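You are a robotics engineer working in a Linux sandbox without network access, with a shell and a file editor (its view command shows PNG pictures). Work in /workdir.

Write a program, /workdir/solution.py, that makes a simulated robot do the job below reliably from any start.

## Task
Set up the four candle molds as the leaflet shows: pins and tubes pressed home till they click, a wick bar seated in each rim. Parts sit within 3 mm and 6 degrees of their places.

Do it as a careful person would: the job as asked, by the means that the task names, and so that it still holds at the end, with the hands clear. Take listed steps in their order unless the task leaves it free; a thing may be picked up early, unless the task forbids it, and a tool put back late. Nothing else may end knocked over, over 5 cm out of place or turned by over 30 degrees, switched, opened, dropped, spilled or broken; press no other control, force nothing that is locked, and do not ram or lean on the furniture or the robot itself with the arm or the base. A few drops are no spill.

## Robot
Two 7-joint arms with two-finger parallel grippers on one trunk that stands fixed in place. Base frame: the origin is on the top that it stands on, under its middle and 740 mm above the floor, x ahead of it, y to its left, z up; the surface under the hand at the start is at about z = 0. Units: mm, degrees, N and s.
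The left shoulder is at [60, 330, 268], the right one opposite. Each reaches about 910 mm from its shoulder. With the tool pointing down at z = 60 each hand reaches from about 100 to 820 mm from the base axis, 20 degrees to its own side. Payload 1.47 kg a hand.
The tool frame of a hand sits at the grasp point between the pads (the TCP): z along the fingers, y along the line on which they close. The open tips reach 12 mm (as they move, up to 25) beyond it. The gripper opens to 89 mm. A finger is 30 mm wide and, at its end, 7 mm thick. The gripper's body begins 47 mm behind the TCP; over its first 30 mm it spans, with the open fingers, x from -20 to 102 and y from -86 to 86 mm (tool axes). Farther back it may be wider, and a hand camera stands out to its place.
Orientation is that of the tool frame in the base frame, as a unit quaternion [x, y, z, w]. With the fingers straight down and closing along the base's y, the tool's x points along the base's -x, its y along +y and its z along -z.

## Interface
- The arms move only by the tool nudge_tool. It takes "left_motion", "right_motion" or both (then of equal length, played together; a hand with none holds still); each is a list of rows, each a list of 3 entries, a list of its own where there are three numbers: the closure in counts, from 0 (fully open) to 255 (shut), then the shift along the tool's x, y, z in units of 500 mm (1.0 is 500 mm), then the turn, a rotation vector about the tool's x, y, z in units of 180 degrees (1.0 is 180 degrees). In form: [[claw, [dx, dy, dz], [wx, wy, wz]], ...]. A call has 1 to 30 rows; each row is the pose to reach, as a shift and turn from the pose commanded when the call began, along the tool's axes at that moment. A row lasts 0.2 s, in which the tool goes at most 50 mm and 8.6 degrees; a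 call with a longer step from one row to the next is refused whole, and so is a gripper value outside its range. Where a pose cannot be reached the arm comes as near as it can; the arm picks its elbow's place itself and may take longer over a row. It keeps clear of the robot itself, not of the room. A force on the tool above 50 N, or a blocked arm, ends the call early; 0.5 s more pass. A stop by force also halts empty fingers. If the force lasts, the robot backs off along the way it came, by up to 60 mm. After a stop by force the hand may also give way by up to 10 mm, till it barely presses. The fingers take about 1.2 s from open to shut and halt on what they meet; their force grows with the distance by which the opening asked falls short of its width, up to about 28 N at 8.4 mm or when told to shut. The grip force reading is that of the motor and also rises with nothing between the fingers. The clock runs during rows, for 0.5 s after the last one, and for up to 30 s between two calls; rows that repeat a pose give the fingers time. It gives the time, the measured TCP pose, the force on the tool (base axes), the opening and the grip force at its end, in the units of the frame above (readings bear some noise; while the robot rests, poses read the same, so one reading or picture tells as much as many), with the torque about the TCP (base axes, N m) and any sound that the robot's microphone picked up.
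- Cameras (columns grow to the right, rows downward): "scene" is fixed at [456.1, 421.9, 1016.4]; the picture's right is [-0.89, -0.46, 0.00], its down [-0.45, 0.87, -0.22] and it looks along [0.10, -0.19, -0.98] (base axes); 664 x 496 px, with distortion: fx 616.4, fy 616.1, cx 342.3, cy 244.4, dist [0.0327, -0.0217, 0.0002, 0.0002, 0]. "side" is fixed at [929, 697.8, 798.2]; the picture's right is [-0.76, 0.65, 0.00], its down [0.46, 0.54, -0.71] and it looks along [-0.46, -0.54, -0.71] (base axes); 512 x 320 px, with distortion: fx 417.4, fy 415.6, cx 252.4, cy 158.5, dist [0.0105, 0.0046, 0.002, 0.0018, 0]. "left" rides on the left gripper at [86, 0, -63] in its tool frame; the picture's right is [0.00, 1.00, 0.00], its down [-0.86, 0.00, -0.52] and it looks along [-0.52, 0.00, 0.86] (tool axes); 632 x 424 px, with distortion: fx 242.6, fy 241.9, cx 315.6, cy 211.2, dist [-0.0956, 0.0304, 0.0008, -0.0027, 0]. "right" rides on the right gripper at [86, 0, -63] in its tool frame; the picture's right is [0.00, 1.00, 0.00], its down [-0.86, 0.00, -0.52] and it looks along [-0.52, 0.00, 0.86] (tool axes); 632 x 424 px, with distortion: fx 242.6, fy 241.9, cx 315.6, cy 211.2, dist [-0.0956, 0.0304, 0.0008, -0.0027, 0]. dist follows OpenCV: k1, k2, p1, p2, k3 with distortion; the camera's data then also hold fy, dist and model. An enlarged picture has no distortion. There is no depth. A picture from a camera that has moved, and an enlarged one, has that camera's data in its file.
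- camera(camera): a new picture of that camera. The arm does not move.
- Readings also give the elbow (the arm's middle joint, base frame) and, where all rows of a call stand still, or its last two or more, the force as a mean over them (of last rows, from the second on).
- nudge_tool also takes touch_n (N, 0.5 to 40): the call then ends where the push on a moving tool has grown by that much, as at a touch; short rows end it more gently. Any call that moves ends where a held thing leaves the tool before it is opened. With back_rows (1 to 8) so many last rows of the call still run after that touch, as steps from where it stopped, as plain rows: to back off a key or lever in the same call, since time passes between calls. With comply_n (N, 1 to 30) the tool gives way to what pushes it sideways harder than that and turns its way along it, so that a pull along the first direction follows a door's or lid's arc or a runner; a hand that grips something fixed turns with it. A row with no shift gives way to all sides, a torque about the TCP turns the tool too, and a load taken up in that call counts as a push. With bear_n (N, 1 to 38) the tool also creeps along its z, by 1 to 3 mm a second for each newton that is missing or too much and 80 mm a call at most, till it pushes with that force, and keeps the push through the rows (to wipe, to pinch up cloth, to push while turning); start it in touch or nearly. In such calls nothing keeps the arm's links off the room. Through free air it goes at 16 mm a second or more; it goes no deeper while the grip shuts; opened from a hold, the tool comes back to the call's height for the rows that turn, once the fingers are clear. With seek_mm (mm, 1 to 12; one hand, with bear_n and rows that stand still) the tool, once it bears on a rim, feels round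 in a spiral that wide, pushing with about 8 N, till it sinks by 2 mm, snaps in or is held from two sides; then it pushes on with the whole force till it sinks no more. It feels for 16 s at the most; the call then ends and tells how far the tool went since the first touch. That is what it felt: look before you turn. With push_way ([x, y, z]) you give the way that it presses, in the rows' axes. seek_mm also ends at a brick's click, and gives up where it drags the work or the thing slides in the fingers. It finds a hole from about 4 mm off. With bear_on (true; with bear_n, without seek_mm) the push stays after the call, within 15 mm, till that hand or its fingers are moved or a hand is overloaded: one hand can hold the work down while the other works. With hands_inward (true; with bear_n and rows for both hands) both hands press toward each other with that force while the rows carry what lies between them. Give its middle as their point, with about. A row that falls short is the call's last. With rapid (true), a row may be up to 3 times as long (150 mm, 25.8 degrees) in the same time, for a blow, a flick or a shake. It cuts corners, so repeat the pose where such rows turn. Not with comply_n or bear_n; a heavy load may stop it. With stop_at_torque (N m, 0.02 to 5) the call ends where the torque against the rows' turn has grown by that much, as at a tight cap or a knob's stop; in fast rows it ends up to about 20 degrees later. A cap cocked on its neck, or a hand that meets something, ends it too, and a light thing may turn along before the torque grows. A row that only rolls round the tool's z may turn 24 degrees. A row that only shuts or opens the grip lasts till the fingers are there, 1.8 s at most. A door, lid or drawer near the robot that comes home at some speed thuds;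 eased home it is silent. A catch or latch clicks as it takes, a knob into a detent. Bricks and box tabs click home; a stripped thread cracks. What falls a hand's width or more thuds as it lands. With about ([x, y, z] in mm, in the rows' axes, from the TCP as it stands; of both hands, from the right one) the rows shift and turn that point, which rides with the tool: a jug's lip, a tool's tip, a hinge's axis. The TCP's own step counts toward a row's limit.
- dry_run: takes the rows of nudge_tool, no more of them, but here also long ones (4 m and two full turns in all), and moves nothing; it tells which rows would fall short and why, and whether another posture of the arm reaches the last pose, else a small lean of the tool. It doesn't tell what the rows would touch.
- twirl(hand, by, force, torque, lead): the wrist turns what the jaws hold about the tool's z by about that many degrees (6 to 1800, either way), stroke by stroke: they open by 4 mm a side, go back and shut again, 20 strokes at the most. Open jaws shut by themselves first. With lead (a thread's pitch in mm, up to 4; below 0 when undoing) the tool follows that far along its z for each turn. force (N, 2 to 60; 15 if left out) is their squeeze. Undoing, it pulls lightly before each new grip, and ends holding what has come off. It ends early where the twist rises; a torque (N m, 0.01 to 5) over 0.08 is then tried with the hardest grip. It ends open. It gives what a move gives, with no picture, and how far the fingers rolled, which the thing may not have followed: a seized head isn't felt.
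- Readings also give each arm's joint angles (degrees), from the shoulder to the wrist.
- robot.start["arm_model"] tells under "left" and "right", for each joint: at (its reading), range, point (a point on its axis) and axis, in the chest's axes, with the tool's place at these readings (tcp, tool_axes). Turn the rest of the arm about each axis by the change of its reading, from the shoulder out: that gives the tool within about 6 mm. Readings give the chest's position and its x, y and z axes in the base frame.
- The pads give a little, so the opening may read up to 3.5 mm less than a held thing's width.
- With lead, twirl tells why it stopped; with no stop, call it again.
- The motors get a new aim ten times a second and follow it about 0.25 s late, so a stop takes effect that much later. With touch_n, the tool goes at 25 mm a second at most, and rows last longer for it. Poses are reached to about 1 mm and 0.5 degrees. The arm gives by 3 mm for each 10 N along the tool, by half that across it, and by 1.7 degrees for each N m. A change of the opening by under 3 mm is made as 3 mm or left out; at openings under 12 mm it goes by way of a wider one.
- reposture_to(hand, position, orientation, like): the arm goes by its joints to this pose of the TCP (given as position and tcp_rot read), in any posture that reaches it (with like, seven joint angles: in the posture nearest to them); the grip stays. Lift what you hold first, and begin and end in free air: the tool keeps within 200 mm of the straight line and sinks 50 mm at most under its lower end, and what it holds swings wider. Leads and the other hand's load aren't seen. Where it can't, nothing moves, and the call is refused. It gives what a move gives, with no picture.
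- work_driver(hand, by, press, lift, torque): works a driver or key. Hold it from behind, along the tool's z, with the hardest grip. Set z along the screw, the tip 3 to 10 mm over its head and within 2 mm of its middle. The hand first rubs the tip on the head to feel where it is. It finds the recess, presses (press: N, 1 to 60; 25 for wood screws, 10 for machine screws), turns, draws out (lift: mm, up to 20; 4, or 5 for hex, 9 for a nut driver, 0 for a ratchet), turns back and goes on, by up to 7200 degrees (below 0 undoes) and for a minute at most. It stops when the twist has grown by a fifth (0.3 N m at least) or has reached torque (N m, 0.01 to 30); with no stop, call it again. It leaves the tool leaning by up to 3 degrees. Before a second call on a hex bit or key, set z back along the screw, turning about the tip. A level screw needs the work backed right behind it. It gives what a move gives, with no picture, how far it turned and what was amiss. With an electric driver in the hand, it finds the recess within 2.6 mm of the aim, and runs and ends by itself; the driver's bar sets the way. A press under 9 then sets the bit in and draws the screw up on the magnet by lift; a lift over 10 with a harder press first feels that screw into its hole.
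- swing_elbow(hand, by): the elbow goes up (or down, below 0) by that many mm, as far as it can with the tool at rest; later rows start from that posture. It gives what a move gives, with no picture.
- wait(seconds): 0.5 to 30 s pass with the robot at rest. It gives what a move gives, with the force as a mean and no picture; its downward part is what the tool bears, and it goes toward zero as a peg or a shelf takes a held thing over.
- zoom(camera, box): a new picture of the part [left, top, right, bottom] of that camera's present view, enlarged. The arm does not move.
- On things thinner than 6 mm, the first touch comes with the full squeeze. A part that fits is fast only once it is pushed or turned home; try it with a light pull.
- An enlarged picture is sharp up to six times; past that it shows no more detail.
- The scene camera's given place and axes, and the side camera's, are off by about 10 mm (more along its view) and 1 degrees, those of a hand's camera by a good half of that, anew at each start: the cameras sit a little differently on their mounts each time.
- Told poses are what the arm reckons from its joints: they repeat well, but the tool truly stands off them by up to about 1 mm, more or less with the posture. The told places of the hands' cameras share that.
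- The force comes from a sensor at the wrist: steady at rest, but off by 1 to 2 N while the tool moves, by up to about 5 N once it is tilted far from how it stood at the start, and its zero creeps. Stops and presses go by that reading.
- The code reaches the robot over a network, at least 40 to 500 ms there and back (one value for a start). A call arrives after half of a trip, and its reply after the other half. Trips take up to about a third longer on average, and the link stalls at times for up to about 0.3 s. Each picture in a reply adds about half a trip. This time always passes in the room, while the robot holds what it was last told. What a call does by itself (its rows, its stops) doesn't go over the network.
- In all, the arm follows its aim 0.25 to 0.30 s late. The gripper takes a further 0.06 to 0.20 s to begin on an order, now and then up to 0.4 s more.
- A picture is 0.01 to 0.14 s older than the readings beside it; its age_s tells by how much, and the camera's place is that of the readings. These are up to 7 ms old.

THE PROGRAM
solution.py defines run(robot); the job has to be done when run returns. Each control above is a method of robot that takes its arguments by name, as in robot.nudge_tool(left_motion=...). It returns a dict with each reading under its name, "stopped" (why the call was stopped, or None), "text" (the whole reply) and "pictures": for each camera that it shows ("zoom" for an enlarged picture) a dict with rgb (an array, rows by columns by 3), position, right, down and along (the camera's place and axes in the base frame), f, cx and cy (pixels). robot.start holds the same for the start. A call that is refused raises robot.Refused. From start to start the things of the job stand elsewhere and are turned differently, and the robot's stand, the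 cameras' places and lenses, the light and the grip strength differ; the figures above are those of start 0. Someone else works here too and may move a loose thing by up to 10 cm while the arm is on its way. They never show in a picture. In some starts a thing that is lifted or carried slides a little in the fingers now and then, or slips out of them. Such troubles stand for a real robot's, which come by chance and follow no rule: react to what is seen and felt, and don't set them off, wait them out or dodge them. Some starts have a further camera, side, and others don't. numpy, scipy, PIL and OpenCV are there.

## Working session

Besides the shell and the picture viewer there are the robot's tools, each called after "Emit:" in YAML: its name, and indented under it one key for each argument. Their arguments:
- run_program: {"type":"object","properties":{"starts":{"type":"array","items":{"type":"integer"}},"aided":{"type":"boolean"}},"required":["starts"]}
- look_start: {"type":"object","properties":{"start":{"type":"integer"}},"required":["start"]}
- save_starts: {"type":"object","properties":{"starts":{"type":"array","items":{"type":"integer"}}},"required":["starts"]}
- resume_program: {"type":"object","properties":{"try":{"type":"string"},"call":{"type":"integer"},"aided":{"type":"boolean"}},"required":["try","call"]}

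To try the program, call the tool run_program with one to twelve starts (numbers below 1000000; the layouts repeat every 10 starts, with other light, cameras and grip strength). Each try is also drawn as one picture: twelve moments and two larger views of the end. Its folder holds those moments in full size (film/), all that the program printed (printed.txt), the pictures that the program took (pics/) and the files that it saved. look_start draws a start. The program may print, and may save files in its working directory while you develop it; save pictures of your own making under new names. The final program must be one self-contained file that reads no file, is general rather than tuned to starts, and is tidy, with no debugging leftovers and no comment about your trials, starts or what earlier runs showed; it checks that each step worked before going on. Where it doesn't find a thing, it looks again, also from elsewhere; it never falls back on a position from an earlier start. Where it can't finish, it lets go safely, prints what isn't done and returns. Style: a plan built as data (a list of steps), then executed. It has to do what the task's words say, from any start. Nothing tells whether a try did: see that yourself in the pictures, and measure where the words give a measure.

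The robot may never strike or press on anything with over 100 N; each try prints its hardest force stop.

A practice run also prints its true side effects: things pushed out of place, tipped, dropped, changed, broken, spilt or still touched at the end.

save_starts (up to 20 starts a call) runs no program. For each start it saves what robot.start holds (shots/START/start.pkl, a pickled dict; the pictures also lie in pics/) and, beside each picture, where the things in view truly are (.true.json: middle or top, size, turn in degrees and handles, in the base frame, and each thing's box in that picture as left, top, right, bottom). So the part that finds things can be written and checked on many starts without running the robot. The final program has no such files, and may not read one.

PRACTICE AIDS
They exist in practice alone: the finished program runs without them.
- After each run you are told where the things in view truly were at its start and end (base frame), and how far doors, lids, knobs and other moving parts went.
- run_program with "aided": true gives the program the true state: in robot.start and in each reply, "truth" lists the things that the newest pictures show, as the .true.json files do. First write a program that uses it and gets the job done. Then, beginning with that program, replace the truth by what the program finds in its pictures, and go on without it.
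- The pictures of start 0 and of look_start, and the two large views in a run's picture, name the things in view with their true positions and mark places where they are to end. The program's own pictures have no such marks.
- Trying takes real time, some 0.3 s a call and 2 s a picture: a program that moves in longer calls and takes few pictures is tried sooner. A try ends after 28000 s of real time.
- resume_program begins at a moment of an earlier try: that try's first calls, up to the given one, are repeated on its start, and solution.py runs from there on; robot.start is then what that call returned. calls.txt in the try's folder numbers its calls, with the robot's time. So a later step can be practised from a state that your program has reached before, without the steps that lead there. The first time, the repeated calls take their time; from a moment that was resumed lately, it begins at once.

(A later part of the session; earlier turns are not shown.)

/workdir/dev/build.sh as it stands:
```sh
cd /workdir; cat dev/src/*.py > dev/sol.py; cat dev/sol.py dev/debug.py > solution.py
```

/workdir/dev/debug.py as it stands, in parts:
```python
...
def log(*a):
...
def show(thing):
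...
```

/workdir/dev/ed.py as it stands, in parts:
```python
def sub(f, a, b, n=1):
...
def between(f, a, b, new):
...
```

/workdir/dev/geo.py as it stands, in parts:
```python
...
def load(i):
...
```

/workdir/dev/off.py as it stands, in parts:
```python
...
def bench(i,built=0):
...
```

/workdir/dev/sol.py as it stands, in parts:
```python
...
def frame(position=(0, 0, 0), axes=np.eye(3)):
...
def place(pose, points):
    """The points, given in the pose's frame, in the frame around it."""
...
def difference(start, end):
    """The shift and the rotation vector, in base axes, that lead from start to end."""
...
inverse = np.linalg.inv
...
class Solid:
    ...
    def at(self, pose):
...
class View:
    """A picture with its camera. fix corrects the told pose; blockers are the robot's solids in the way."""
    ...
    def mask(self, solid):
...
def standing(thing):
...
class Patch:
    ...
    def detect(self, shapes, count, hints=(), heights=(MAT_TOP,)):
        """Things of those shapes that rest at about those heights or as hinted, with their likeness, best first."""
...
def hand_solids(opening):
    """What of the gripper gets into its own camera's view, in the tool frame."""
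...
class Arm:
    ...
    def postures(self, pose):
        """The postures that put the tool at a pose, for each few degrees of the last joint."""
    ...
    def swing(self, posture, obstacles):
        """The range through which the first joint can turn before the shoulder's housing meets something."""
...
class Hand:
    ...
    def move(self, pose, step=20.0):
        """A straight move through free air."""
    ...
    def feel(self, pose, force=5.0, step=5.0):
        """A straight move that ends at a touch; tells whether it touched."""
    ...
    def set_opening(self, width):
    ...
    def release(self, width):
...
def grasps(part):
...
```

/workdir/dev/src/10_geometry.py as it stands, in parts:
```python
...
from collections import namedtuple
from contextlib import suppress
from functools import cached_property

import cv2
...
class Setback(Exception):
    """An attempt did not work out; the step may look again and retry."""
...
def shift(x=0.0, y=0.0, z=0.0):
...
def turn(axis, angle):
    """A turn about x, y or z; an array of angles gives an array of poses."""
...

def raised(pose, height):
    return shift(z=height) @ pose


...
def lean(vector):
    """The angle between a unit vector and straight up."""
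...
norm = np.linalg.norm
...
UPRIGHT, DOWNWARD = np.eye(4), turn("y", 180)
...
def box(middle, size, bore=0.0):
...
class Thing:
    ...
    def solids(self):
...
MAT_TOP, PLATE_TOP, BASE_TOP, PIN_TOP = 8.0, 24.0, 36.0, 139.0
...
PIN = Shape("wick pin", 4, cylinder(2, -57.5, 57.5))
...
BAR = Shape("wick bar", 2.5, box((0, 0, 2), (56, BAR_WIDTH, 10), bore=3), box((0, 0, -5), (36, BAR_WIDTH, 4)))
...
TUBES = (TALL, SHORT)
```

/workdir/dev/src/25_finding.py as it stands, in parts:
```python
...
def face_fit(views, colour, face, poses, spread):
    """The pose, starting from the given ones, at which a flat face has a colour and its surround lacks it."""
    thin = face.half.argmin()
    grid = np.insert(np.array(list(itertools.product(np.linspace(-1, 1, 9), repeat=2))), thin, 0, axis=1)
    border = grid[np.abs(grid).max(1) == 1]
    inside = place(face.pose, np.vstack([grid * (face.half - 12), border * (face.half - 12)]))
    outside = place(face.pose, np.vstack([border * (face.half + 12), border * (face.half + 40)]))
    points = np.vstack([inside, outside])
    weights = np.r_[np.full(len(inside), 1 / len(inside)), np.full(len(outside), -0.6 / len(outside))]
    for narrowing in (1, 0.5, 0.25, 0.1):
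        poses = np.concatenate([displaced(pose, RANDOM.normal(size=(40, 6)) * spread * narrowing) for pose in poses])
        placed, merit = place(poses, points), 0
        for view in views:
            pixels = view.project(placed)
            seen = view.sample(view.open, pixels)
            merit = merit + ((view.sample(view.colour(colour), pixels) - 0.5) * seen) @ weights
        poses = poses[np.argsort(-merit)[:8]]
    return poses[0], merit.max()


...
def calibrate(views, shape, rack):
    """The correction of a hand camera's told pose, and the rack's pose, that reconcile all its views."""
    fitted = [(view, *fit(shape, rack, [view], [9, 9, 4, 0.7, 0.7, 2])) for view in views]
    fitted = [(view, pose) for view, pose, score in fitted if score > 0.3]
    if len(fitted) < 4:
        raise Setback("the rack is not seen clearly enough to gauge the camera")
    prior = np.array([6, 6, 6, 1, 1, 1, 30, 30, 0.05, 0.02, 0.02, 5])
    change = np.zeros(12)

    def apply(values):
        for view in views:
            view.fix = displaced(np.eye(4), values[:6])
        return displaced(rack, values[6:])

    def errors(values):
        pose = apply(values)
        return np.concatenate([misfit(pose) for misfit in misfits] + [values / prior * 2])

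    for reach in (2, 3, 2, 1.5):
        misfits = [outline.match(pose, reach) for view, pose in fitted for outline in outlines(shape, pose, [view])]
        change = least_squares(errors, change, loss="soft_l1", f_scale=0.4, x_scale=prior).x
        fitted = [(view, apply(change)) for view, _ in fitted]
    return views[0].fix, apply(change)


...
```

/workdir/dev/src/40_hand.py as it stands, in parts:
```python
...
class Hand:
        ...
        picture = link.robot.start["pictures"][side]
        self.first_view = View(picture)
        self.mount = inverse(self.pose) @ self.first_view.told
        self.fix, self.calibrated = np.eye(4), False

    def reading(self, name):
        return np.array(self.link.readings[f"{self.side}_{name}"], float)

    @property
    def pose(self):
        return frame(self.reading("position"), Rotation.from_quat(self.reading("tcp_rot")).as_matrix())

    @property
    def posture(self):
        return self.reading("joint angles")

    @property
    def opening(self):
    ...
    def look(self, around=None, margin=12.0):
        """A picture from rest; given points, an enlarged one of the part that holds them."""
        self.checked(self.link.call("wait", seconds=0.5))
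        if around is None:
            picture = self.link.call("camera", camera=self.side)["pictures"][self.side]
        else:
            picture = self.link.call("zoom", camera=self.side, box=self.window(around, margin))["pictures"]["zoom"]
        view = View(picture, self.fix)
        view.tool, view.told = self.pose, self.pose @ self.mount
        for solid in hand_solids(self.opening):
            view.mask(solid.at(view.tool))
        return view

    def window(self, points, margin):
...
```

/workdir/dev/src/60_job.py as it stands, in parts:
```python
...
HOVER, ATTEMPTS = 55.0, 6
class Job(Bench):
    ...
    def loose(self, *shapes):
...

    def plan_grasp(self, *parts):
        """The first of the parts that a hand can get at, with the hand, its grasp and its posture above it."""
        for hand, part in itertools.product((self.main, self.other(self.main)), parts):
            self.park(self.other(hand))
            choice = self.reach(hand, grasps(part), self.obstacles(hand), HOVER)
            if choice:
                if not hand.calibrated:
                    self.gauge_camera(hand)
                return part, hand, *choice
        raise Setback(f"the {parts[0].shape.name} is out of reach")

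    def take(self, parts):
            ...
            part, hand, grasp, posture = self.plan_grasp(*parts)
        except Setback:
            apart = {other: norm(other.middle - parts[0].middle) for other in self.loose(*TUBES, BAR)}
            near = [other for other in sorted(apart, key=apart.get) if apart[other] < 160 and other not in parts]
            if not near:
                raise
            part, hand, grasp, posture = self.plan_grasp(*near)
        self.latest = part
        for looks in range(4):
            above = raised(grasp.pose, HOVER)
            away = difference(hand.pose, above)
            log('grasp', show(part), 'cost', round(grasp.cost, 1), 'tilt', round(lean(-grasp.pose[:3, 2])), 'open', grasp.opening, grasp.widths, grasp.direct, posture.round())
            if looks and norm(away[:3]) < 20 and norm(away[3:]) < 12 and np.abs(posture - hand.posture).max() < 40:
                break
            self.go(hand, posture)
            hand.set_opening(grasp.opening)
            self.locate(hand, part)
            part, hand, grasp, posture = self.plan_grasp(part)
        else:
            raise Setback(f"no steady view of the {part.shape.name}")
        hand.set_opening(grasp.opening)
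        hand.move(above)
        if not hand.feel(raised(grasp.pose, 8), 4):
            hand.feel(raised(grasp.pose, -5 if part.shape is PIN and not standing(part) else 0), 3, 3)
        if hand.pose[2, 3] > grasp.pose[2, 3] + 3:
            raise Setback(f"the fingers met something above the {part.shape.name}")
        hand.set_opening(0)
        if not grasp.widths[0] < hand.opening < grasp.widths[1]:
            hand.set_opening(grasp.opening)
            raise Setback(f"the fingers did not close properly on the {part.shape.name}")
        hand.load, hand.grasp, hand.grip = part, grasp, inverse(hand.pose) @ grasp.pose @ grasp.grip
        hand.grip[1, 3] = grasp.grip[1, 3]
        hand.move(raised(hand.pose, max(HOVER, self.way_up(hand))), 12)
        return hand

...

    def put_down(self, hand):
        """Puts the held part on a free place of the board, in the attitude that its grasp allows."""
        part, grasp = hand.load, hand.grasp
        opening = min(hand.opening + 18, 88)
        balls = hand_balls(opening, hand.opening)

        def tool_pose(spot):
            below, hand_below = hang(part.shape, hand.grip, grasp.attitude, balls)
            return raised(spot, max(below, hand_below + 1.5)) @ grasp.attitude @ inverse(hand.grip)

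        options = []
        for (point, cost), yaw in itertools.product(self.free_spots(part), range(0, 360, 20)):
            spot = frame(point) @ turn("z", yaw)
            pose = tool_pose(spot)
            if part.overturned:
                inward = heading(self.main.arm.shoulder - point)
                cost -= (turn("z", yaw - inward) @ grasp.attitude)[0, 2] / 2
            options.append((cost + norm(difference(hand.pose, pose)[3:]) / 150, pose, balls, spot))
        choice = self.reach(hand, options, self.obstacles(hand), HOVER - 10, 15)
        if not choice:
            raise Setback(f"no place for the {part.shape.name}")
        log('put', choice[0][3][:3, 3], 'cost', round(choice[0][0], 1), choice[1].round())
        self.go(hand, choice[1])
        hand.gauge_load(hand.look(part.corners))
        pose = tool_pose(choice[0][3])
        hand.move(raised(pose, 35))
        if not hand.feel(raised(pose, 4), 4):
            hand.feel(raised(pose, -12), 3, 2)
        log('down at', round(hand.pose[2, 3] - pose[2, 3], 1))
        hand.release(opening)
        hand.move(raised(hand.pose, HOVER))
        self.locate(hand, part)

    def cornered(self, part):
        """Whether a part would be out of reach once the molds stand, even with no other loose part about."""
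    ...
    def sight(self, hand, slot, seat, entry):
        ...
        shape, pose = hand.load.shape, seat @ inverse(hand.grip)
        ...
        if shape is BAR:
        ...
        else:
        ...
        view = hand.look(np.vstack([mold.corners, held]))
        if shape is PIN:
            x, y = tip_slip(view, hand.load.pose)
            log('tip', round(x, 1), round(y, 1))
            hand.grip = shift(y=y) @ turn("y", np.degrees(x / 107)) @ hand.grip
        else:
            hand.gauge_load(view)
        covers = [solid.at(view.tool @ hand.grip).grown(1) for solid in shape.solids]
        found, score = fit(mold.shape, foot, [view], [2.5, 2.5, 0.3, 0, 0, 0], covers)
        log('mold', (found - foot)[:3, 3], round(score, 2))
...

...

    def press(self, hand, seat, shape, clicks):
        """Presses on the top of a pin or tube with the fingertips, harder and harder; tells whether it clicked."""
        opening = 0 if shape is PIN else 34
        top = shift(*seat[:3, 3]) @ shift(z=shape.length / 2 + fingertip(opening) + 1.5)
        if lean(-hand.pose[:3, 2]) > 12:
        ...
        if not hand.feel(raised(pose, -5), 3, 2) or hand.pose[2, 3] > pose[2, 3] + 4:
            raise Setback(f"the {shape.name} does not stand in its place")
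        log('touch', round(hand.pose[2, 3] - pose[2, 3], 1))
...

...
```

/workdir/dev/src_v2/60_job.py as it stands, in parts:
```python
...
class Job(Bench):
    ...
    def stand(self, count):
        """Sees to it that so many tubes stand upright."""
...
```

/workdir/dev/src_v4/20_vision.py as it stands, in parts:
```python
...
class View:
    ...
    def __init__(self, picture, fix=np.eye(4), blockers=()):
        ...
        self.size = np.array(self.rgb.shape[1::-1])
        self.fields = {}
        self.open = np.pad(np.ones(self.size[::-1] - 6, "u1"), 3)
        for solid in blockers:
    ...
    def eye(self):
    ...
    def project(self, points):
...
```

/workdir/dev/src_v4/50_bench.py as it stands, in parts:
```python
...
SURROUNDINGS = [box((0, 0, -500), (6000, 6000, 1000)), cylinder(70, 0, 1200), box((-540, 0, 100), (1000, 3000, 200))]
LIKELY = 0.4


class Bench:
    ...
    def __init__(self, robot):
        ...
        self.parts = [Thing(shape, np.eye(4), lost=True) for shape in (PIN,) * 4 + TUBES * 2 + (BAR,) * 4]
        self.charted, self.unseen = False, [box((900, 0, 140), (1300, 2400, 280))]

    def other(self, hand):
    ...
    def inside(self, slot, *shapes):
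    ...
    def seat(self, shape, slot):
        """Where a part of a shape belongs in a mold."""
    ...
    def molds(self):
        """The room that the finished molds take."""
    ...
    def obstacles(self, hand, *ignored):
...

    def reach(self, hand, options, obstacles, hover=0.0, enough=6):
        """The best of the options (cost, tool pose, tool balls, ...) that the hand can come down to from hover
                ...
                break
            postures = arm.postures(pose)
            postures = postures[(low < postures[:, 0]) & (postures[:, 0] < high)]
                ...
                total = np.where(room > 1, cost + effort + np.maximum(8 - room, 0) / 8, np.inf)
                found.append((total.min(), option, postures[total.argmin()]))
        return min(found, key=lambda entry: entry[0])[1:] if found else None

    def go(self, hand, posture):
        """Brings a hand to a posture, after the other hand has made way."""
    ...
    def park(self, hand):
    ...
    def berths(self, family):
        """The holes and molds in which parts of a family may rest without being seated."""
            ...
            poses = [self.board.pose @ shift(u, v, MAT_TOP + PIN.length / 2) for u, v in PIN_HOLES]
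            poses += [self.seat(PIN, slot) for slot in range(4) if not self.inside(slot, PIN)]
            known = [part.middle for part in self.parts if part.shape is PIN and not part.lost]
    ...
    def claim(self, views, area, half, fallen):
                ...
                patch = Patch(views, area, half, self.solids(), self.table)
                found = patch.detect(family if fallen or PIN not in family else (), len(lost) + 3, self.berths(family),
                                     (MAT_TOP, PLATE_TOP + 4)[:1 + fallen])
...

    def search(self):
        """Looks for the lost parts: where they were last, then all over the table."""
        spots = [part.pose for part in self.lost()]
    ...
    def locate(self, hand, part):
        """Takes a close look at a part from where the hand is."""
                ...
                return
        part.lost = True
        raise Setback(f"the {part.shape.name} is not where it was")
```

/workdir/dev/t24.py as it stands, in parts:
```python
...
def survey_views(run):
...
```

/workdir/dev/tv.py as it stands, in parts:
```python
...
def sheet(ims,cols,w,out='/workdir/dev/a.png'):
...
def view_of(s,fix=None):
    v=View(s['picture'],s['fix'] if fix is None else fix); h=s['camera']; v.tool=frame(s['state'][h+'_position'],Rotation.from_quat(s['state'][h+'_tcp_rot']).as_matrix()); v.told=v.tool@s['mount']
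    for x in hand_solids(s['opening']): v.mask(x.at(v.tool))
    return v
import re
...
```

View /workdir/dev/a.png

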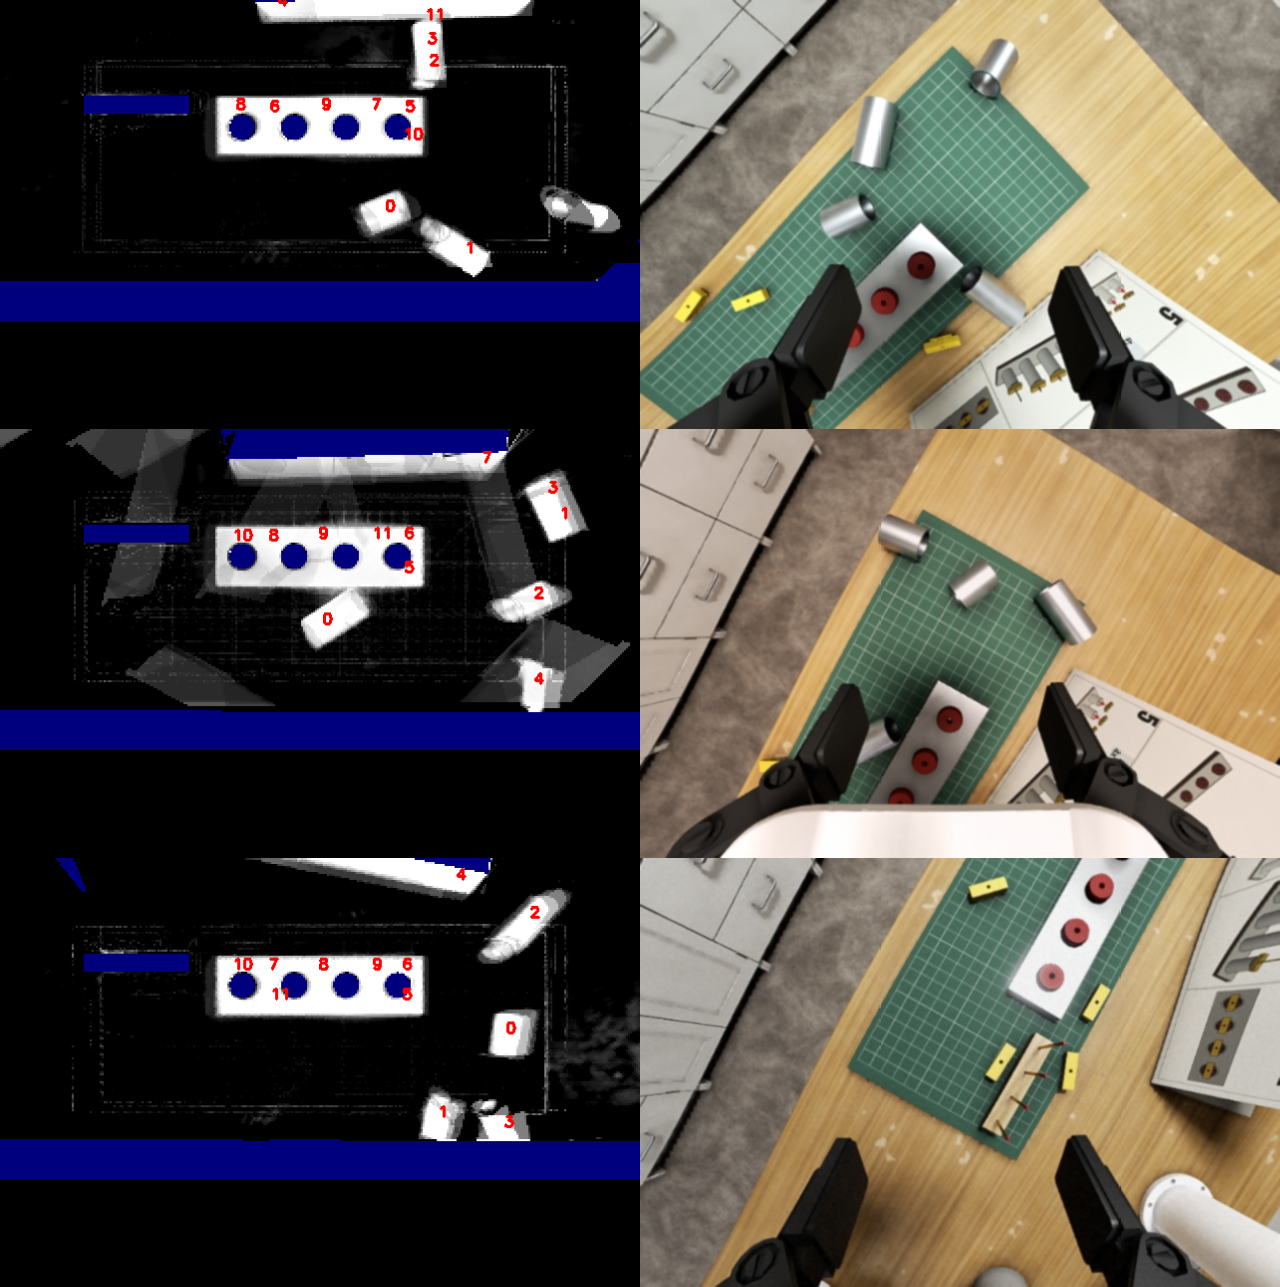

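```bash
cd /workdir/dev; cat > t27.py <<'E'
from tv import *
ims=[]; rows=[]
for i in range(40):
    s=pickle.load(open(f'/workdir/shots/{i}/start.pkl','rb'))
    for h in ('left','right'):
        T=frame(s[h+'_position'],Rotation.from_quat(s[h+'_tcp_rot']).as_matrix()); v=View(s['pictures'][h]); M=inverse(T)@v.told
        rows.append((i,h,M[:3,3],np.degrees(np.arctan2(-M[0,2],M[2,2])),v.focal[0],v.size,v,T))
for r in rows[:40:2]: print(r[:6])
rows.sort(key=lambda r:r[4]*0+r[2][0])
for r in rows[:4]+rows[-4:]+sorted(rows,key=lambda r:r[3])[-4:]:
    v,T=r[6:]
    for x in hand_solids(88.7): v.mask(x.at(T))
    im=v.rgb.copy(); im[v.open==0]=im[v.open==0]*0.7+(76,0,0); ims.append(im.clip(0,255).astype('u1'))
sheet(ims,4,400)
E
python3 t27.py
```

```text
(0, 'left', array([ 86.2,  -0.1, -62.5]), np.float64(31.169064121165874), np.float64(242.6), array([632, 424]))
(1, 'left', array([ 86.4,   0.2, -62.8]), np.float64(31.197607571183845), np.float64(242.6), array([632, 424]))
(2, 'left', array([ 86.3,   0.1, -62.8]), np.float64(31.10229488349493), np.float64(242.6), array([632, 424]))
(3, 'left', array([ 86. ,   0.3, -62.6]), np.float64(31.151437916055354), np.float64(242.6), array([632, 424]))
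(4, 'left', array([ 86.4,  -0.1, -63. ]), np.float64(31.130830520139728), np.float64(242.6), array([632, 424]))
(5, 'left', array([ 86.1,   0. , -62.7]), np.float64(31.19757650244401), np.float64(242.6), array([632, 424]))
(6, 'left', array([ 86.4,   0.1, -62.9]), np.float64(31.143530272875694), np.float64(242.6), array([632, 424]))
(7, 'left', array([ 85.9,   0. , -62.6]), np.float64(30.966750693238954), np.float64(242.6), array([632, 424]))
(8, 'left', array([ 85.7,   0. , -62. ]), np.float64(31.179928987770086), np.float64(242.6), array([632, 424]))
(9, 'left', array([ 86. ,   0.3, -62.9]), np.float64(31.036786188485973), np.float64(242.6), array([632, 424]))
(10, 'left', array([ 86.4,   0.1, -62.7]), np.float64(31.102316931946888), np.float64(242.6), array([632, 424]))
(11, 'left', array([ 86.2,  -0.1, -62.5]), np.float64(31.130817453919384), np.float64(242.6), array([632, 424]))
(12, 'left', array([ 86.1,  -0.2, -62.9]), np.float64(31.183301431050214), np.float64(242.6), array([632, 424]))
(13, 'left', array([ 86.2,   0.1, -62.7]), np.float64(31.170775127103298), np.float64(242.6), array([632, 424]))
(14, 'left', array([ 85.9,  -0.3, -62.9]), np.float64(31.13859477991895), np.float64(242.6), array([632, 424]))
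(15, 'left', array([ 86. ,   0.2, -62.6]), np.float64(31.145163443810965), np.float64(242.6), array([632, 424]))
(16, 'left', array([ 86.1,   0.3, -62.8]), np.float64(31.162842999017332), np.float64(242.6), array([632, 424]))
(17, 'left', array([ 86.5,  -0. , -63. ]), np.float64(31.1435336160931), np.float64(242.6), array([632, 424]))
(18, 'left', array([ 86.4,  -0.1, -62.7]), np.float64(31.213368654153054), np.float64(242.6), array([632, 424]))
(19, 'left', array([ 86.1,  -0.1, -62.7]), np.float64(31.23386364358185), np.float64(242.6), array([632, 424]))
```

View /workdir/dev/a.png

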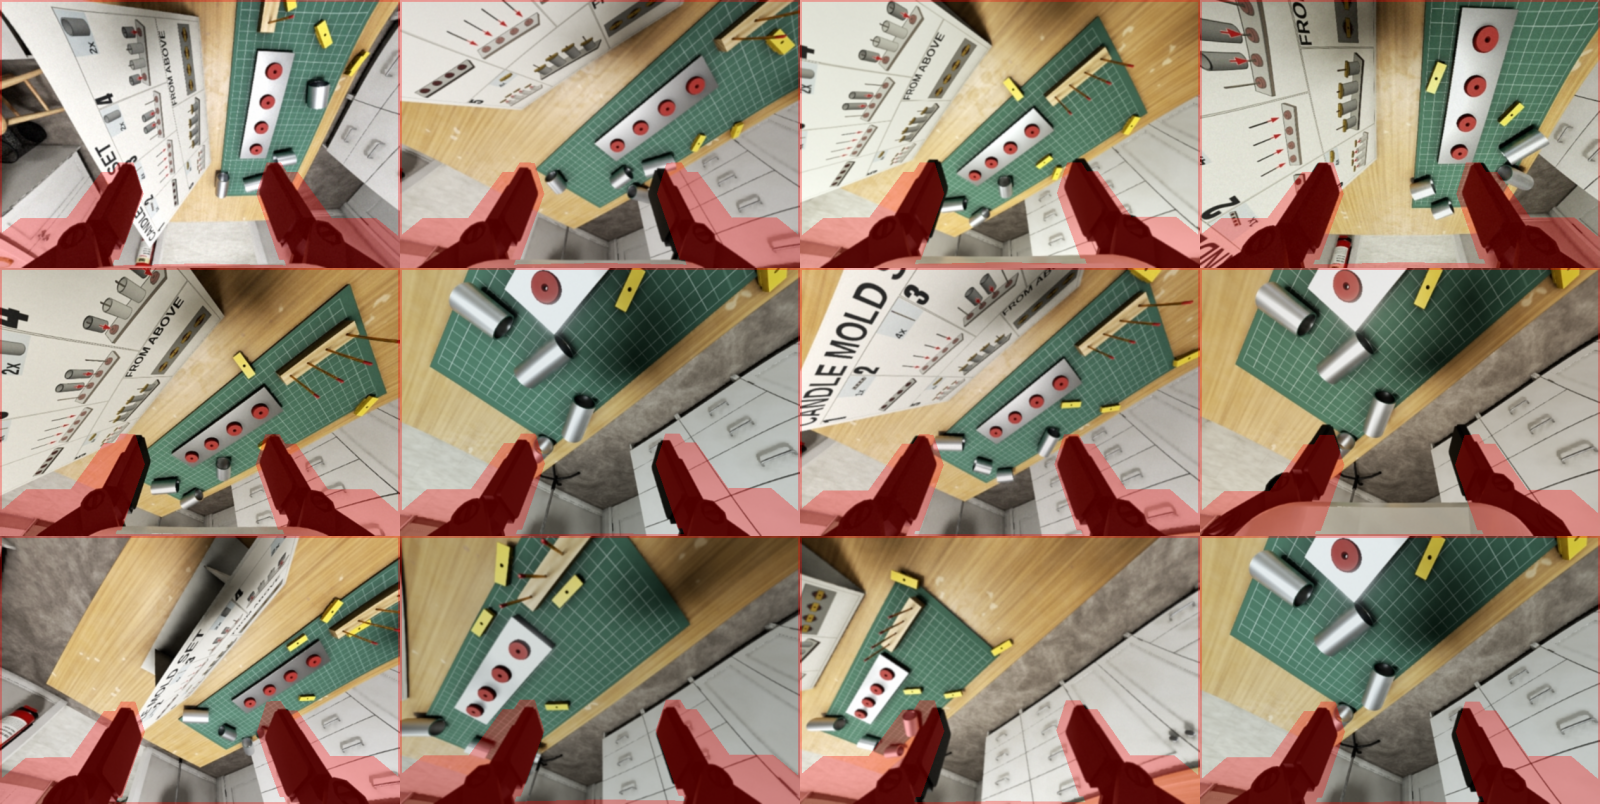

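```bash
cd /workdir/dev; python3 - <<'E'
from ed import *
between('20_vision.py','        self.fields = {}\n','    @property\n    def pose','''        self.fields, self.blockers = {}, blockers

    @cached_property
    def open(self):
        """The mask of the pixels that the robot does not cover."""
        mask = np.pad(np.ones(self.size[::-1] - 6, "u1"), 3)
        for solid in self.blockers:
            corners = place(solid.pose, np.array(list(itertools.product((1, 0, -1), repeat=3))) * solid.half)
            ahead = corners[place(inverse(self.pose), corners)[:, 2] > 15]
            if len(ahead) > 2:
                cv2.fillConvexPoly(mask, cv2.convexHull(self.project(ahead).round().astype("i4")), 0)
        return mask

''')
sub('40_hand.py','''        view = View(picture, self.fix)
        view.tool, view.told = self.pose, self.pose @ self.mount
        for solid in hand_solids(self.opening):
            view.mask(solid.at(view.tool))
        return view
''','''        view = View(picture, self.fix, [solid.at(self.pose) for solid in hand_solids(self.opening)])
        view.tool, view.told = self.pose, self.pose @ self.mount
        return view
''')
sub('25_finding.py','''    return views[0].fix, apply(change)
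''','''    for view in views:
        del view.open
    return views[0].fix, apply(change)
''')
s=open('tv.py').read().replace("    for x in hand_solids(s['opening']): v.mask(x.at(v.tool))\n","    v.blockers=[x.at(v.tool) for x in hand_solids(s['opening'])]\n"); open('tv.py','w').write(s)
E
sh build.sh; cat > t27.py <<'E'
from t24 import *
ims=[]
for run in ('027_start47','027_start42','027_start49','027_start44','027_start41','027_start45'):
    V,*_=survey_views(run); v=V[0]; print(difference(np.eye(4),v.fix))
    im=v.rgb.copy(); im[v.open==0]=im[v.open==0]*0.7+(76,0,0); ims.append(im.clip(0,255).astype('u1'))
sheet(ims,3,500)
E
python3 t27.py
```

```text
[  4.8   5.8 -13.4   0.   -0.2   0.3]
[-2.3 -1.6 -0.8  0.2  0.2 -0. ]
[ 1.4 -0.6  1.  -0.9 -0.1 -0.3]
[-0.3 -0.2 -1.2 -0.3  0.4 -0.1]
[-1.7 -2.6 -2.3 -0.3  0.4 -0.6]
[ 1.3 -6.6  5.6  0.4  0.1  0.1]
```

View /workdir/dev/a.png

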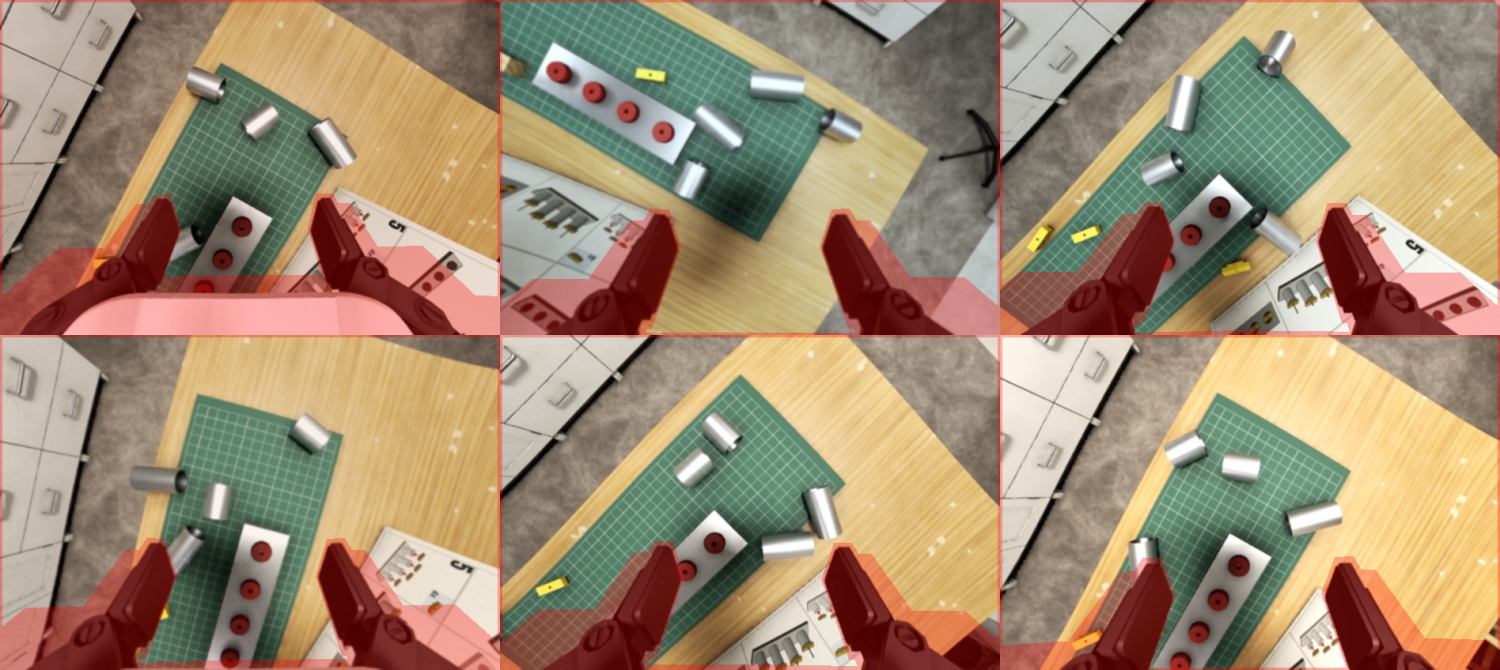

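```bash
cd /workdir/dev; python3 - <<'E'
from ed import *
between('50_bench.py','    def reach(','            postures = arm.postures(pose)','''    def reaches(self, hand, options, obstacles, hover=0.0, enough=6):
        """Yields, best first, the options (cost, tool pose, tool balls, ...) that the hand can come down to from
        hover above them, each with the posture up there."""
        arm, now, found = hand.arm, hand.posture, []
        low, high = arm.swing(now, obstacles)
        for option in sorted(options, key=lambda option: option[0]):
            cost, pose, balls = option[:3]
            while len(found) >= enough or found and cost > found[0][0]:
                yield found.pop(0)[1:]
''')
sub('50_bench.py','''                found.append((total.min(), option, postures[total.argmin()]))
        return min(found, key=lambda entry: entry[0])[1:] if found else None
''','''                found = sorted(found + [(total.min(), option, postures[total.argmin()])], key=lambda entry: entry[0])
        yield from (entry[1:] for entry in found)

    def reach(self, *arguments, **options):
        return next(self.reaches(*arguments, **options), None)
''')
sub('50_bench.py','LIKELY = 0.4\n','LIKELY = 0.46\n')
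between('50_bench.py','            poses += [self.seat(PIN, slot)','            known =','''            poses += [self.seat(PIN, slot) @ shift(z=-52) @ way @ shift(z=53) for slot in range(4)
                      if not self.inside(slot, PIN) for way in (UPRIGHT, *turn("z", range(0, 360, 60)) @ turn("y", 6))]
''')
between('50_bench.py','                found = patch.detect(family if','    def search','''                found = patch.detect(family if fallen or PIN not in family else (), 16 if family is TUBES else 7,
                                     self.berths(family), (MAT_TOP, PLATE_TOP + 4)[:1 + fallen])
                for part, (thing, score) in zip(lost, found):
                    log('claim', show(thing), round(score, 2))
                    if score > LIKELY:
                        self.parts[self.parts.index(part)] = thing
                    else:
                        part.pose = thing.pose

''')
sub('50_bench.py','"""Looks for the lost parts: where they were last, then all over the table."""','"""Looks for the lost parts: where they were last or seemed to be, then all over the table."""')
sub('50_bench.py','''        self.charted, self.unseen = False, [box((900, 0, 140), (1300, 2400, 280))]
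''','''        self.charted, self.unseen, self.misses = False, [box((900, 0, 140), (1300, 2400, 280))], []
''')
between('60_job.py','    def plan_grasp','            if choice:','''    def plan_grasp(self, *parts):
        """The first of the parts that a hand can get at, with the hand, its grasp and its posture above it."""
        for hand, part in itertools.product((self.main, self.other(self.main)), parts):
            self.park(self.other(hand))
            options = [grasp._replace(cost=grasp.cost + sum(1.5 * alike(grasp.pose, miss) for miss in self.misses))
                       for grasp in grasps(part)]
            choice = self.reach(hand, options, self.obstacles(hand), HOVER)
''')
between('60_job.py','        for looks in range(4):','        hand.load, hand.grasp, hand.grip = part','''        for looks in range(4):
            log('grasp', show(part), 'cost', round(grasp.cost, 1), 'tilt', round(lean(-grasp.pose[:3, 2])), 'open', grasp.opening, grasp.widths, grasp.direct, posture.round())
            if looks and alike(hand.pose, raised(grasp.pose, HOVER)) and np.abs(posture - hand.posture).max() < 40:
                break
            self.go(hand, posture)
            if looks < 3:
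                hand.set_opening(grasp.opening)
                self.locate(hand, part)
                part, hand, grasp, posture = self.plan_grasp(part)
        hand.set_opening(grasp.opening)
        hand.move(raised(grasp.pose, HOVER))
        if not hand.feel(raised(grasp.pose, 8), 4):
            hand.feel(raised(grasp.pose, -5 if part.shape is PIN and not standing(part) else 0), 3, 3)
        if hand.pose[2, 3] < grasp.pose[2, 3] + 3:
            hand.set_opening(0)
        if not grasp.widths[0] < hand.opening < grasp.widths[1]:
            self.misses.append(grasp.pose)
            hand.set_opening(grasp.opening)
            hand.move(raised(hand.pose, HOVER))
            part.lost = True
            raise Setback(f"the fingers did not get round the {part.shape.name}")
''')
sub('10_geometry.py','''def raised(pose''','''def alike(first, second):
    """Whether two poses lie within about 20 mm and 12 degrees of each other."""
    return norm(first[:3, 3] - second[:3, 3]) < 20 and norm(first[:3, :3] - second[:3, :3]) < 0.3


def raised(pose''')
between('60_job.py','            pose = tool_pose(spot)\n','        log(\'put\'','''            pose = tool_pose(spot)
            options.append((cost + norm(difference(hand.pose, pose)[3:]) / 150, pose, balls, spot))
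        choices = self.reaches(hand, options, self.obstacles(hand), HOVER - 10, 15)
        first = next(choices, None)
        if not first:
            raise Setback(f"no place for the {part.shape.name}")
        choice = next((choice for choice in itertools.chain([first], itertools.islice(choices, 60))
                       if self.handy(part, choice[0][1] @ hand.grip)), first)
''')
sub('60_job.py','''    def put_down(self''','''    def handy(self, part, pose):
        """Whether the main hand could take a part from a pose by one of its best grasps, even once the molds stand."""
        there = copy(part)
        there.pose = pose
        options = grasps(there)
        least = min(grasp.cost for grasp in options)
        return self.reach(self.main, [grasp for grasp in options if grasp.cost < least + 2],
                          SURROUNDINGS + self.solids() + self.molds() + there.solids, HOVER, 1)

    def put_down(self''')
sub('10_geometry.py','from contextlib import suppress\n','from contextlib import suppress\nfrom copy import copy\n')
sub('60_job.py','''        hand.release(opening)
        part.pose = seat
        if shape is not BAR and not self.press(hand, seat, shape, clicks):
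            return False
''','''        if shape is PIN:
            hand.feel(raised(hand.pose, -9), 13, 2)
            log('gripped press', self.link.clicks - clicks, difference(seat @ inverse(hand.grip), hand.pose))
        hand.release(opening)
        part.pose = seat
        if shape is not BAR and self.link.clicks == clicks and not self.press(hand, part):
            return False
''')
sub('60_job.py','''    def press(self, hand, seat, shape, clicks):''','''    def press(self, hand, part):''')
sub('60_job.py','''        opening = 0 if shape is PIN else 34
        top = shift(*seat[:3, 3]) @''','''        shape, clicks = part.shape, self.link.clicks
        opening = 0 if shape is PIN else 34
        top = shift(*part.middle) @''')
sub('60_job.py','''            raise Setback(f"the {shape.name} does not stand in its place")''','''            part.lost = True
            raise Setback(f"the {shape.name} does not stand in its place")''')
E
sh build.sh; cat > t28.py <<'E'
from off import *
j=bench(4,1); 
for p in j.loose(*TUBES,BAR):
    t=time.time(); g=grasps(p); t1=time.time(); r=j.handy(p,p.pose); print(p.shape.name,p.middle,len(g),round(t1-t,2),bool(r),round(time.time()-t1,2))
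E
python3 t28.py; sh lg.sh 027_start44 '^(claim|locate|in hand|down|board|lowered|  bear|mold|touch|tip)' 150 | sed -n '25,75p'
```

```text
wick bar [538.6 -92.6  10.7] 716 0.05 True 0.08
wick bar [ 325. -112.   15.] 636 0.08 True 0.1
wick bar [ 578. -200.   15.] 636 0.05 True 0.07
wick bar [ 180. -159.   15.] 636 0.05 True 0.07
short tube [ 702. -414.   31.] 3204 0.17 True 0.23
tall tube [ 654. -306.   31.] 2160 0.09 True 0.11
tall tube [ 792.6 -336.1   27.7] 2160 0.12 True 0.12
short tube [ 727. -622.   31.] 3204 0.15 True 0.18
grasp wick pin [ 236.5 -137.8 64.2] y70.8 t1.4 T[236.0, -139.0, 66.0] y135.0 t1 cost 0 tilt 1 open 24 (2.5, 6) True [ 23. -42. 24. 159. 17. 62. -102.]
fill wick pin 0 [ 6. -16. 4. 144. 1. 53. -126.]
FILLED wick pin [ 414.5 -267.2 80.3] y22.1 t0.0 T[435.0, -289.0, 105.0] y135.0 t0
=== STEP fill ['tall tube', (1, 2)] 0 call 248
grasp tall tube [ 653. -305.3 31.7] y111.8 t91.3 T[654.0, -306.0, 32.0] y-158.0 t90 cost 0.0 tilt 53 open 70 (43, 49) False [ 31. 36. -13. 103. -58. 5
grasp tall tube [ 653.9 -304.5 31.8] y111.9 t88.6 T[654.0, -306.0, 32.0] y-158.0 t90 cost 0.0 tilt 51 open 70 (43, 49) False [ 32. 35. -16. 103. -54. 
put [ 546. -258.5 6.8] cost 1.3 [-7. 37. 5. 87. 19. 87. 32.]
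 [ 0.1 2.6 -0.1]] 0.6
grasp tall tube [ 548.3 -257.7 52.4] y123.3 t0.4 T[547.0, -258.0, 53.0] y-130.0 t0 cost 0 tilt 0 open 68 (43, 49) True [ 1. 8. 8. 118. -2. 54. 20.]
grasp tall tube [ 548.3 -256.9 53.9] y-44.9 t0.2 T[547.0, -258.0, 53.0] y-130.0 t0 cost 0 tilt 0 open 68 (43, 49) True [ 5. 9. 3. 117. -0. 54. 114.]
grasp tall tube [ 547. -257.1 53.7] y-107.1 t0.2 T[547.0, -258.0, 53.0] y-130.0 t0 cost 0 tilt 0 open 68 (43, 49) True [ 5. 8. 3. 118. -0. 54. 114.]
fill tall tube 1 [-14. -13. 14. 124. 3. 69. 103.]
 [ 0.2 0.1 -0. ]] 0.8
fill tall tube 2 [ -8. -1. 2. 112. 0. 70. 99.]
 [-0.4 1.2 0. ]] 0.78
FILLED tall tube [ 524.1 -378.3 67.8] y22.1 t0.0 T[528.0, -372.0, 208.0] y-130.0 t1
=== STEP fill ['tall tube', (1, 2)] 0 call 329
grasp tall tube [ 792. -335.8 27.4] y54.7 t98.3 T[792.0, -337.0, 28.0] y145.0 t99 cost 0.5 tilt 36 open 70 (43, 49) False [-22. 52. 22. 74. 23. 42. -8
grasp tall tube [ 792.4 -335.9 28.2] y54.3 t96.3 T[792.0, -337.0, 28.0] y145.0 t99 cost 0.5 tilt 38 open 70 (43, 49) False [-23. 52. 21. 75. 26. 41. -
put [ 556.6 -269.1 6.8] cost 1.7 [ 15. 44. 9. 78. -32. 98. -29.]
 [ 0.2 -1.4 -0.2]] 0.63
grasp tall tube [ 556.5 -266.8 52. ] y-131.6 t0.4 T[556.0, -268.0, 53.0] y148.0 t180 cost 0 tilt 0 open 68 (43, 49) True [ -1. 10. 9. 116. -1. 54. -52
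grasp tall tube [ 557. -266.7 54.1] y46.4 t0.2 T[556.0, -268.0, 53.0] y148.0 t180 cost 0 tilt 0 open 68 (43, 49) True [ 1. 10. 6. 116. -2. 55. 113.]
grasp tall tube [ 555.6 -267.5 53.9] y-78.5 t0.2 T[556.0, -268.0, 53.0] y148.0 t180 cost 0 tilt 0 open 68 (43, 49) True [ 10. 9. -4. 116. 1. 54. 111.]
fill tall tube 1 [ 23. -14. -20. 124. -5. 69. 111.]
 [ 0.2 -0.1 0. ]] 0.78
put [ 546. -258.5 6.8] cost 1.1 [ 14. 9. -6. 118. 1. 53. 108.]
 [-0.9 -0. -0. ]] 0.81
grasp tall tube [ 547.6 -258.1 54.1] y102.2 t179.8 T[548.0, -259.0, 53.0] y155.0 t180 cost 0.0 tilt 38 open 70 (43, 49) False [ 0. 43. 1. 75. 13. 98. 
grasp tall tube [ 547.3 -258.6 52.2] y140.8 t179.9 T[548.0, -259.0, 53.0] y155.0 t180 cost 0.0 tilt 38 open 70 (43, 49) False [ 1. 43. 1. 75. 13. 98. 
put [ 546. -258.5 6.8] cost 1.1 [ 28. 50. -6. 75. -25. 98. 148.]
 [-0.1 -0.3 0.1]] 0.7
grasp tall tube [ 542.4 -253.9 27.7] y-120.0 t89.4 T[543.0, -257.0, 32.0] y-30.0 t90 cost 5.6 tilt 45 open 70 (43, 49) False [ 26. 39. -7. 89. -23. 88
grasp tall tube [ 542.4 -254.3 30.1] y-120.9 t94.0 T[543.0, -257.0, 32.0] y-30.0 t90 cost 5.6 tilt 40 open 70 (43, 49) False [ 24. 36. -6. 93. -21. 84
put [ 546. -258.5 6.8] cost 0.2 [ 24. 39. -5. 90. -24. 87. 148.]
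 [-0.2 0.7 0.2]] 0.65
grasp tall tube [ 549.8 -261.1 31. ] y-120.1 t90.8 T[550.0, -263.0, 32.0] y-30.0 t90 cost 5.6 tilt 43 open 70 (43, 49) False [ 23. 38. -4. 89. -24. 88
grasp tall tube [ 549.9 -261.3 32. ] y-120.2 t88.9 T[550.0, -263.0, 32.0] y-30.0 t90 cost 5.6 tilt 45 open 70 (43, 49) False [ 24. 40. -5. 87. -25. 90
put [ 546. -258.5 6.8] cost 0.2 [ 25. 39. -6. 90. -24. 87. 148.]
 [-0.2 -0.7 0.2]] 0.5
grasp tall tube [ 542.6 -255.5 30.8] y-122.2 t91.3 T[544.0, -258.0, 32.0] y-29.0 t90 cost 5.6 tilt 43 open 70 (43, 49) False [ 26. 38. -8. 90. -21. 87
grasp tall tube [ 543.1 -255.1 29.8] y-120.6 t93.2 T[544.0, -258.0, 32.0] y-29.0 t90 cost 5.6 tilt 41 open 70 (43, 49) False [ 24. 36. -6. 92. -22. 85
put [ 546. -258.5 6.8] cost 0.2 [ 25. 40. -6. 89. -24. 87. 148.]
 [-0. 1.6 0. ]] 0.67
grasp tall tube [ 550. -261. 32.3] y-120.7 t88.8 T[550.0, -263.0, 32.0] y-30.0 t90 cost 5.6 tilt 45 open 70 (43, 49) False [ 24. 40. -5. 87. -24. 90. 
grasp tall tube [ 550.2 -261.2 31.9] y-120.8 t88.9 T[550.0, -263.0, 32.0] y-30.0 t90 cost 5.6 tilt 45 open 70 (43, 49) False [ 24. 40. -5. 87. -24. 90
put [ 546. -258.5 6.8] cost 0.2 [ 24. 39. -5. 90. -24. 87. 148.]
 [ 0.1 -0.1 -0.1]] 0.54
grasp tall tube [ 543.2 -255.6 31.4] y-120.0 t90.4 T[543.0, -257.0, 32.0] y-30.0 t90 cost 5.6 tilt 44 open 70 (43, 49) False [ 25. 38. -6. 90. -23. 88
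grasp tall tube [ 543.1 -256. 32. ] y-120.4 t88.7 T[543.0, -257.0, 32.0] y-30.0 t90 cost 5.6 tilt 45 open 70 (43, 49) False [ 26. 39. -7. 88. -23. 90.
!!! SETBACK no good hold on a tall tube
```

```bash
cd /workdir/dev; grep -h '^check' ../runs/027*/log.txt ../runs/026*/log.txt | awk '{print $NF}' | sort -n | tr '\n' ' '; echo; python3 st.py 027 026 | tail -30; grep -h '^mold' ../runs/027*/log.txt | awk '{print $NF}' | sort -n | head -20 | tr '\n' ' '; echo; grep -h -A1 '^in hand' ../runs/027*/log.txt | grep ']]' | awk '{print $NF}' | sort -n | head -20 | tr '\n' ' '
```

```text
0.67 0.67 0.68 0.69 0.7 0.7 0.71 0.72 0.72 0.72 0.72 0.73 0.74 0.74 0.75 0.75 0.77 0.78 0.78 0.78 0.79 0.8 0.8 0.8 0.82 0.85 0.86 0.86 0.86 0.86 0.86 0.87 0.88 0.88 0.88 0.88 0.88 0.89 0.89 0.9 0.91 0.91 0.91 0.91 0.92 0.92 0.93 0.94 
('claim', 'bar', 'true') 40 med 0.8 [0.67, 0.67, 0.7, 0.71, 0.71, 0.72, 0.73] start41
('claim', 'pin lying', 'FALSE') 4 med 0.31 [0.69, 0.32, 0.31, 0.26] start49
('claim', 'pin standing', 'true') 43 med 0.72 [0.36, 0.49, 0.5, 0.5, 0.58, 0.61, 0.61] start35
('claim', 'tube lying', 'FALSE') 3 med 0.35 [0.43, 0.35, 0.34] start49
('claim', 'tube lying', 'true') 40 med 0.63 [0.42, 0.5, 0.51, 0.54, 0.56, 0.56, 0.57] start47
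('claim', 'tube standing', 'FALSE') 5 med 0.35 [0.4, 0.4, 0.35, 0.29, 0.27] start42
('locate', 'bar', 'true') 41 med 0.94 [0.77, 0.84, 0.91, 0.91, 0.92, 0.92, 0.92] start47
('locate', 'pin standing', 'FALSE') 5 med 0.46 [0.48, 0.48, 0.46, 0.45, 0.44] start45
('locate', 'pin standing', 'true') 38 med 0.79 [0.4, 0.64, 0.72, 0.73, 0.74, 0.74, 0.75] start49
('locate', 'tube lying', 'FALSE') 2 med 0.33 [0.52, 0.33] start35
('locate', 'tube lying', 'true') 148 med 0.75 [0.58, 0.6, 0.61, 0.61, 0.62, 0.62, 0.63] start46
('locate', 'tube standing', 'FALSE') 1 med 0.36 [0.36] start42
('locate', 'tube standing', 'true') 108 med 0.8 [0.56, 0.62, 0.63, 0.63, 0.65, 0.65, 0.66] start42
0.48 0.48 0.48 0.49 0.5 0.5 0.5 0.51 0.51 0.51 0.51 0.51 0.52 0.52 0.53 0.53 0.53 0.53 0.53 0.54 
0.47 0.5 0.51 0.51 0.52 0.52 0.52 0.53 0.53 0.53 0.54 0.54 0.54 0.54 0.54 0.55 0.56 0.57 0.57 0.59 
```

```bash
cd /workdir/dev; sh build.sh; python3 -m pyflakes sol.py 2>/dev/null | grep -v "'log'\|'show'\|_STATE"
```

```text
(no output)
```

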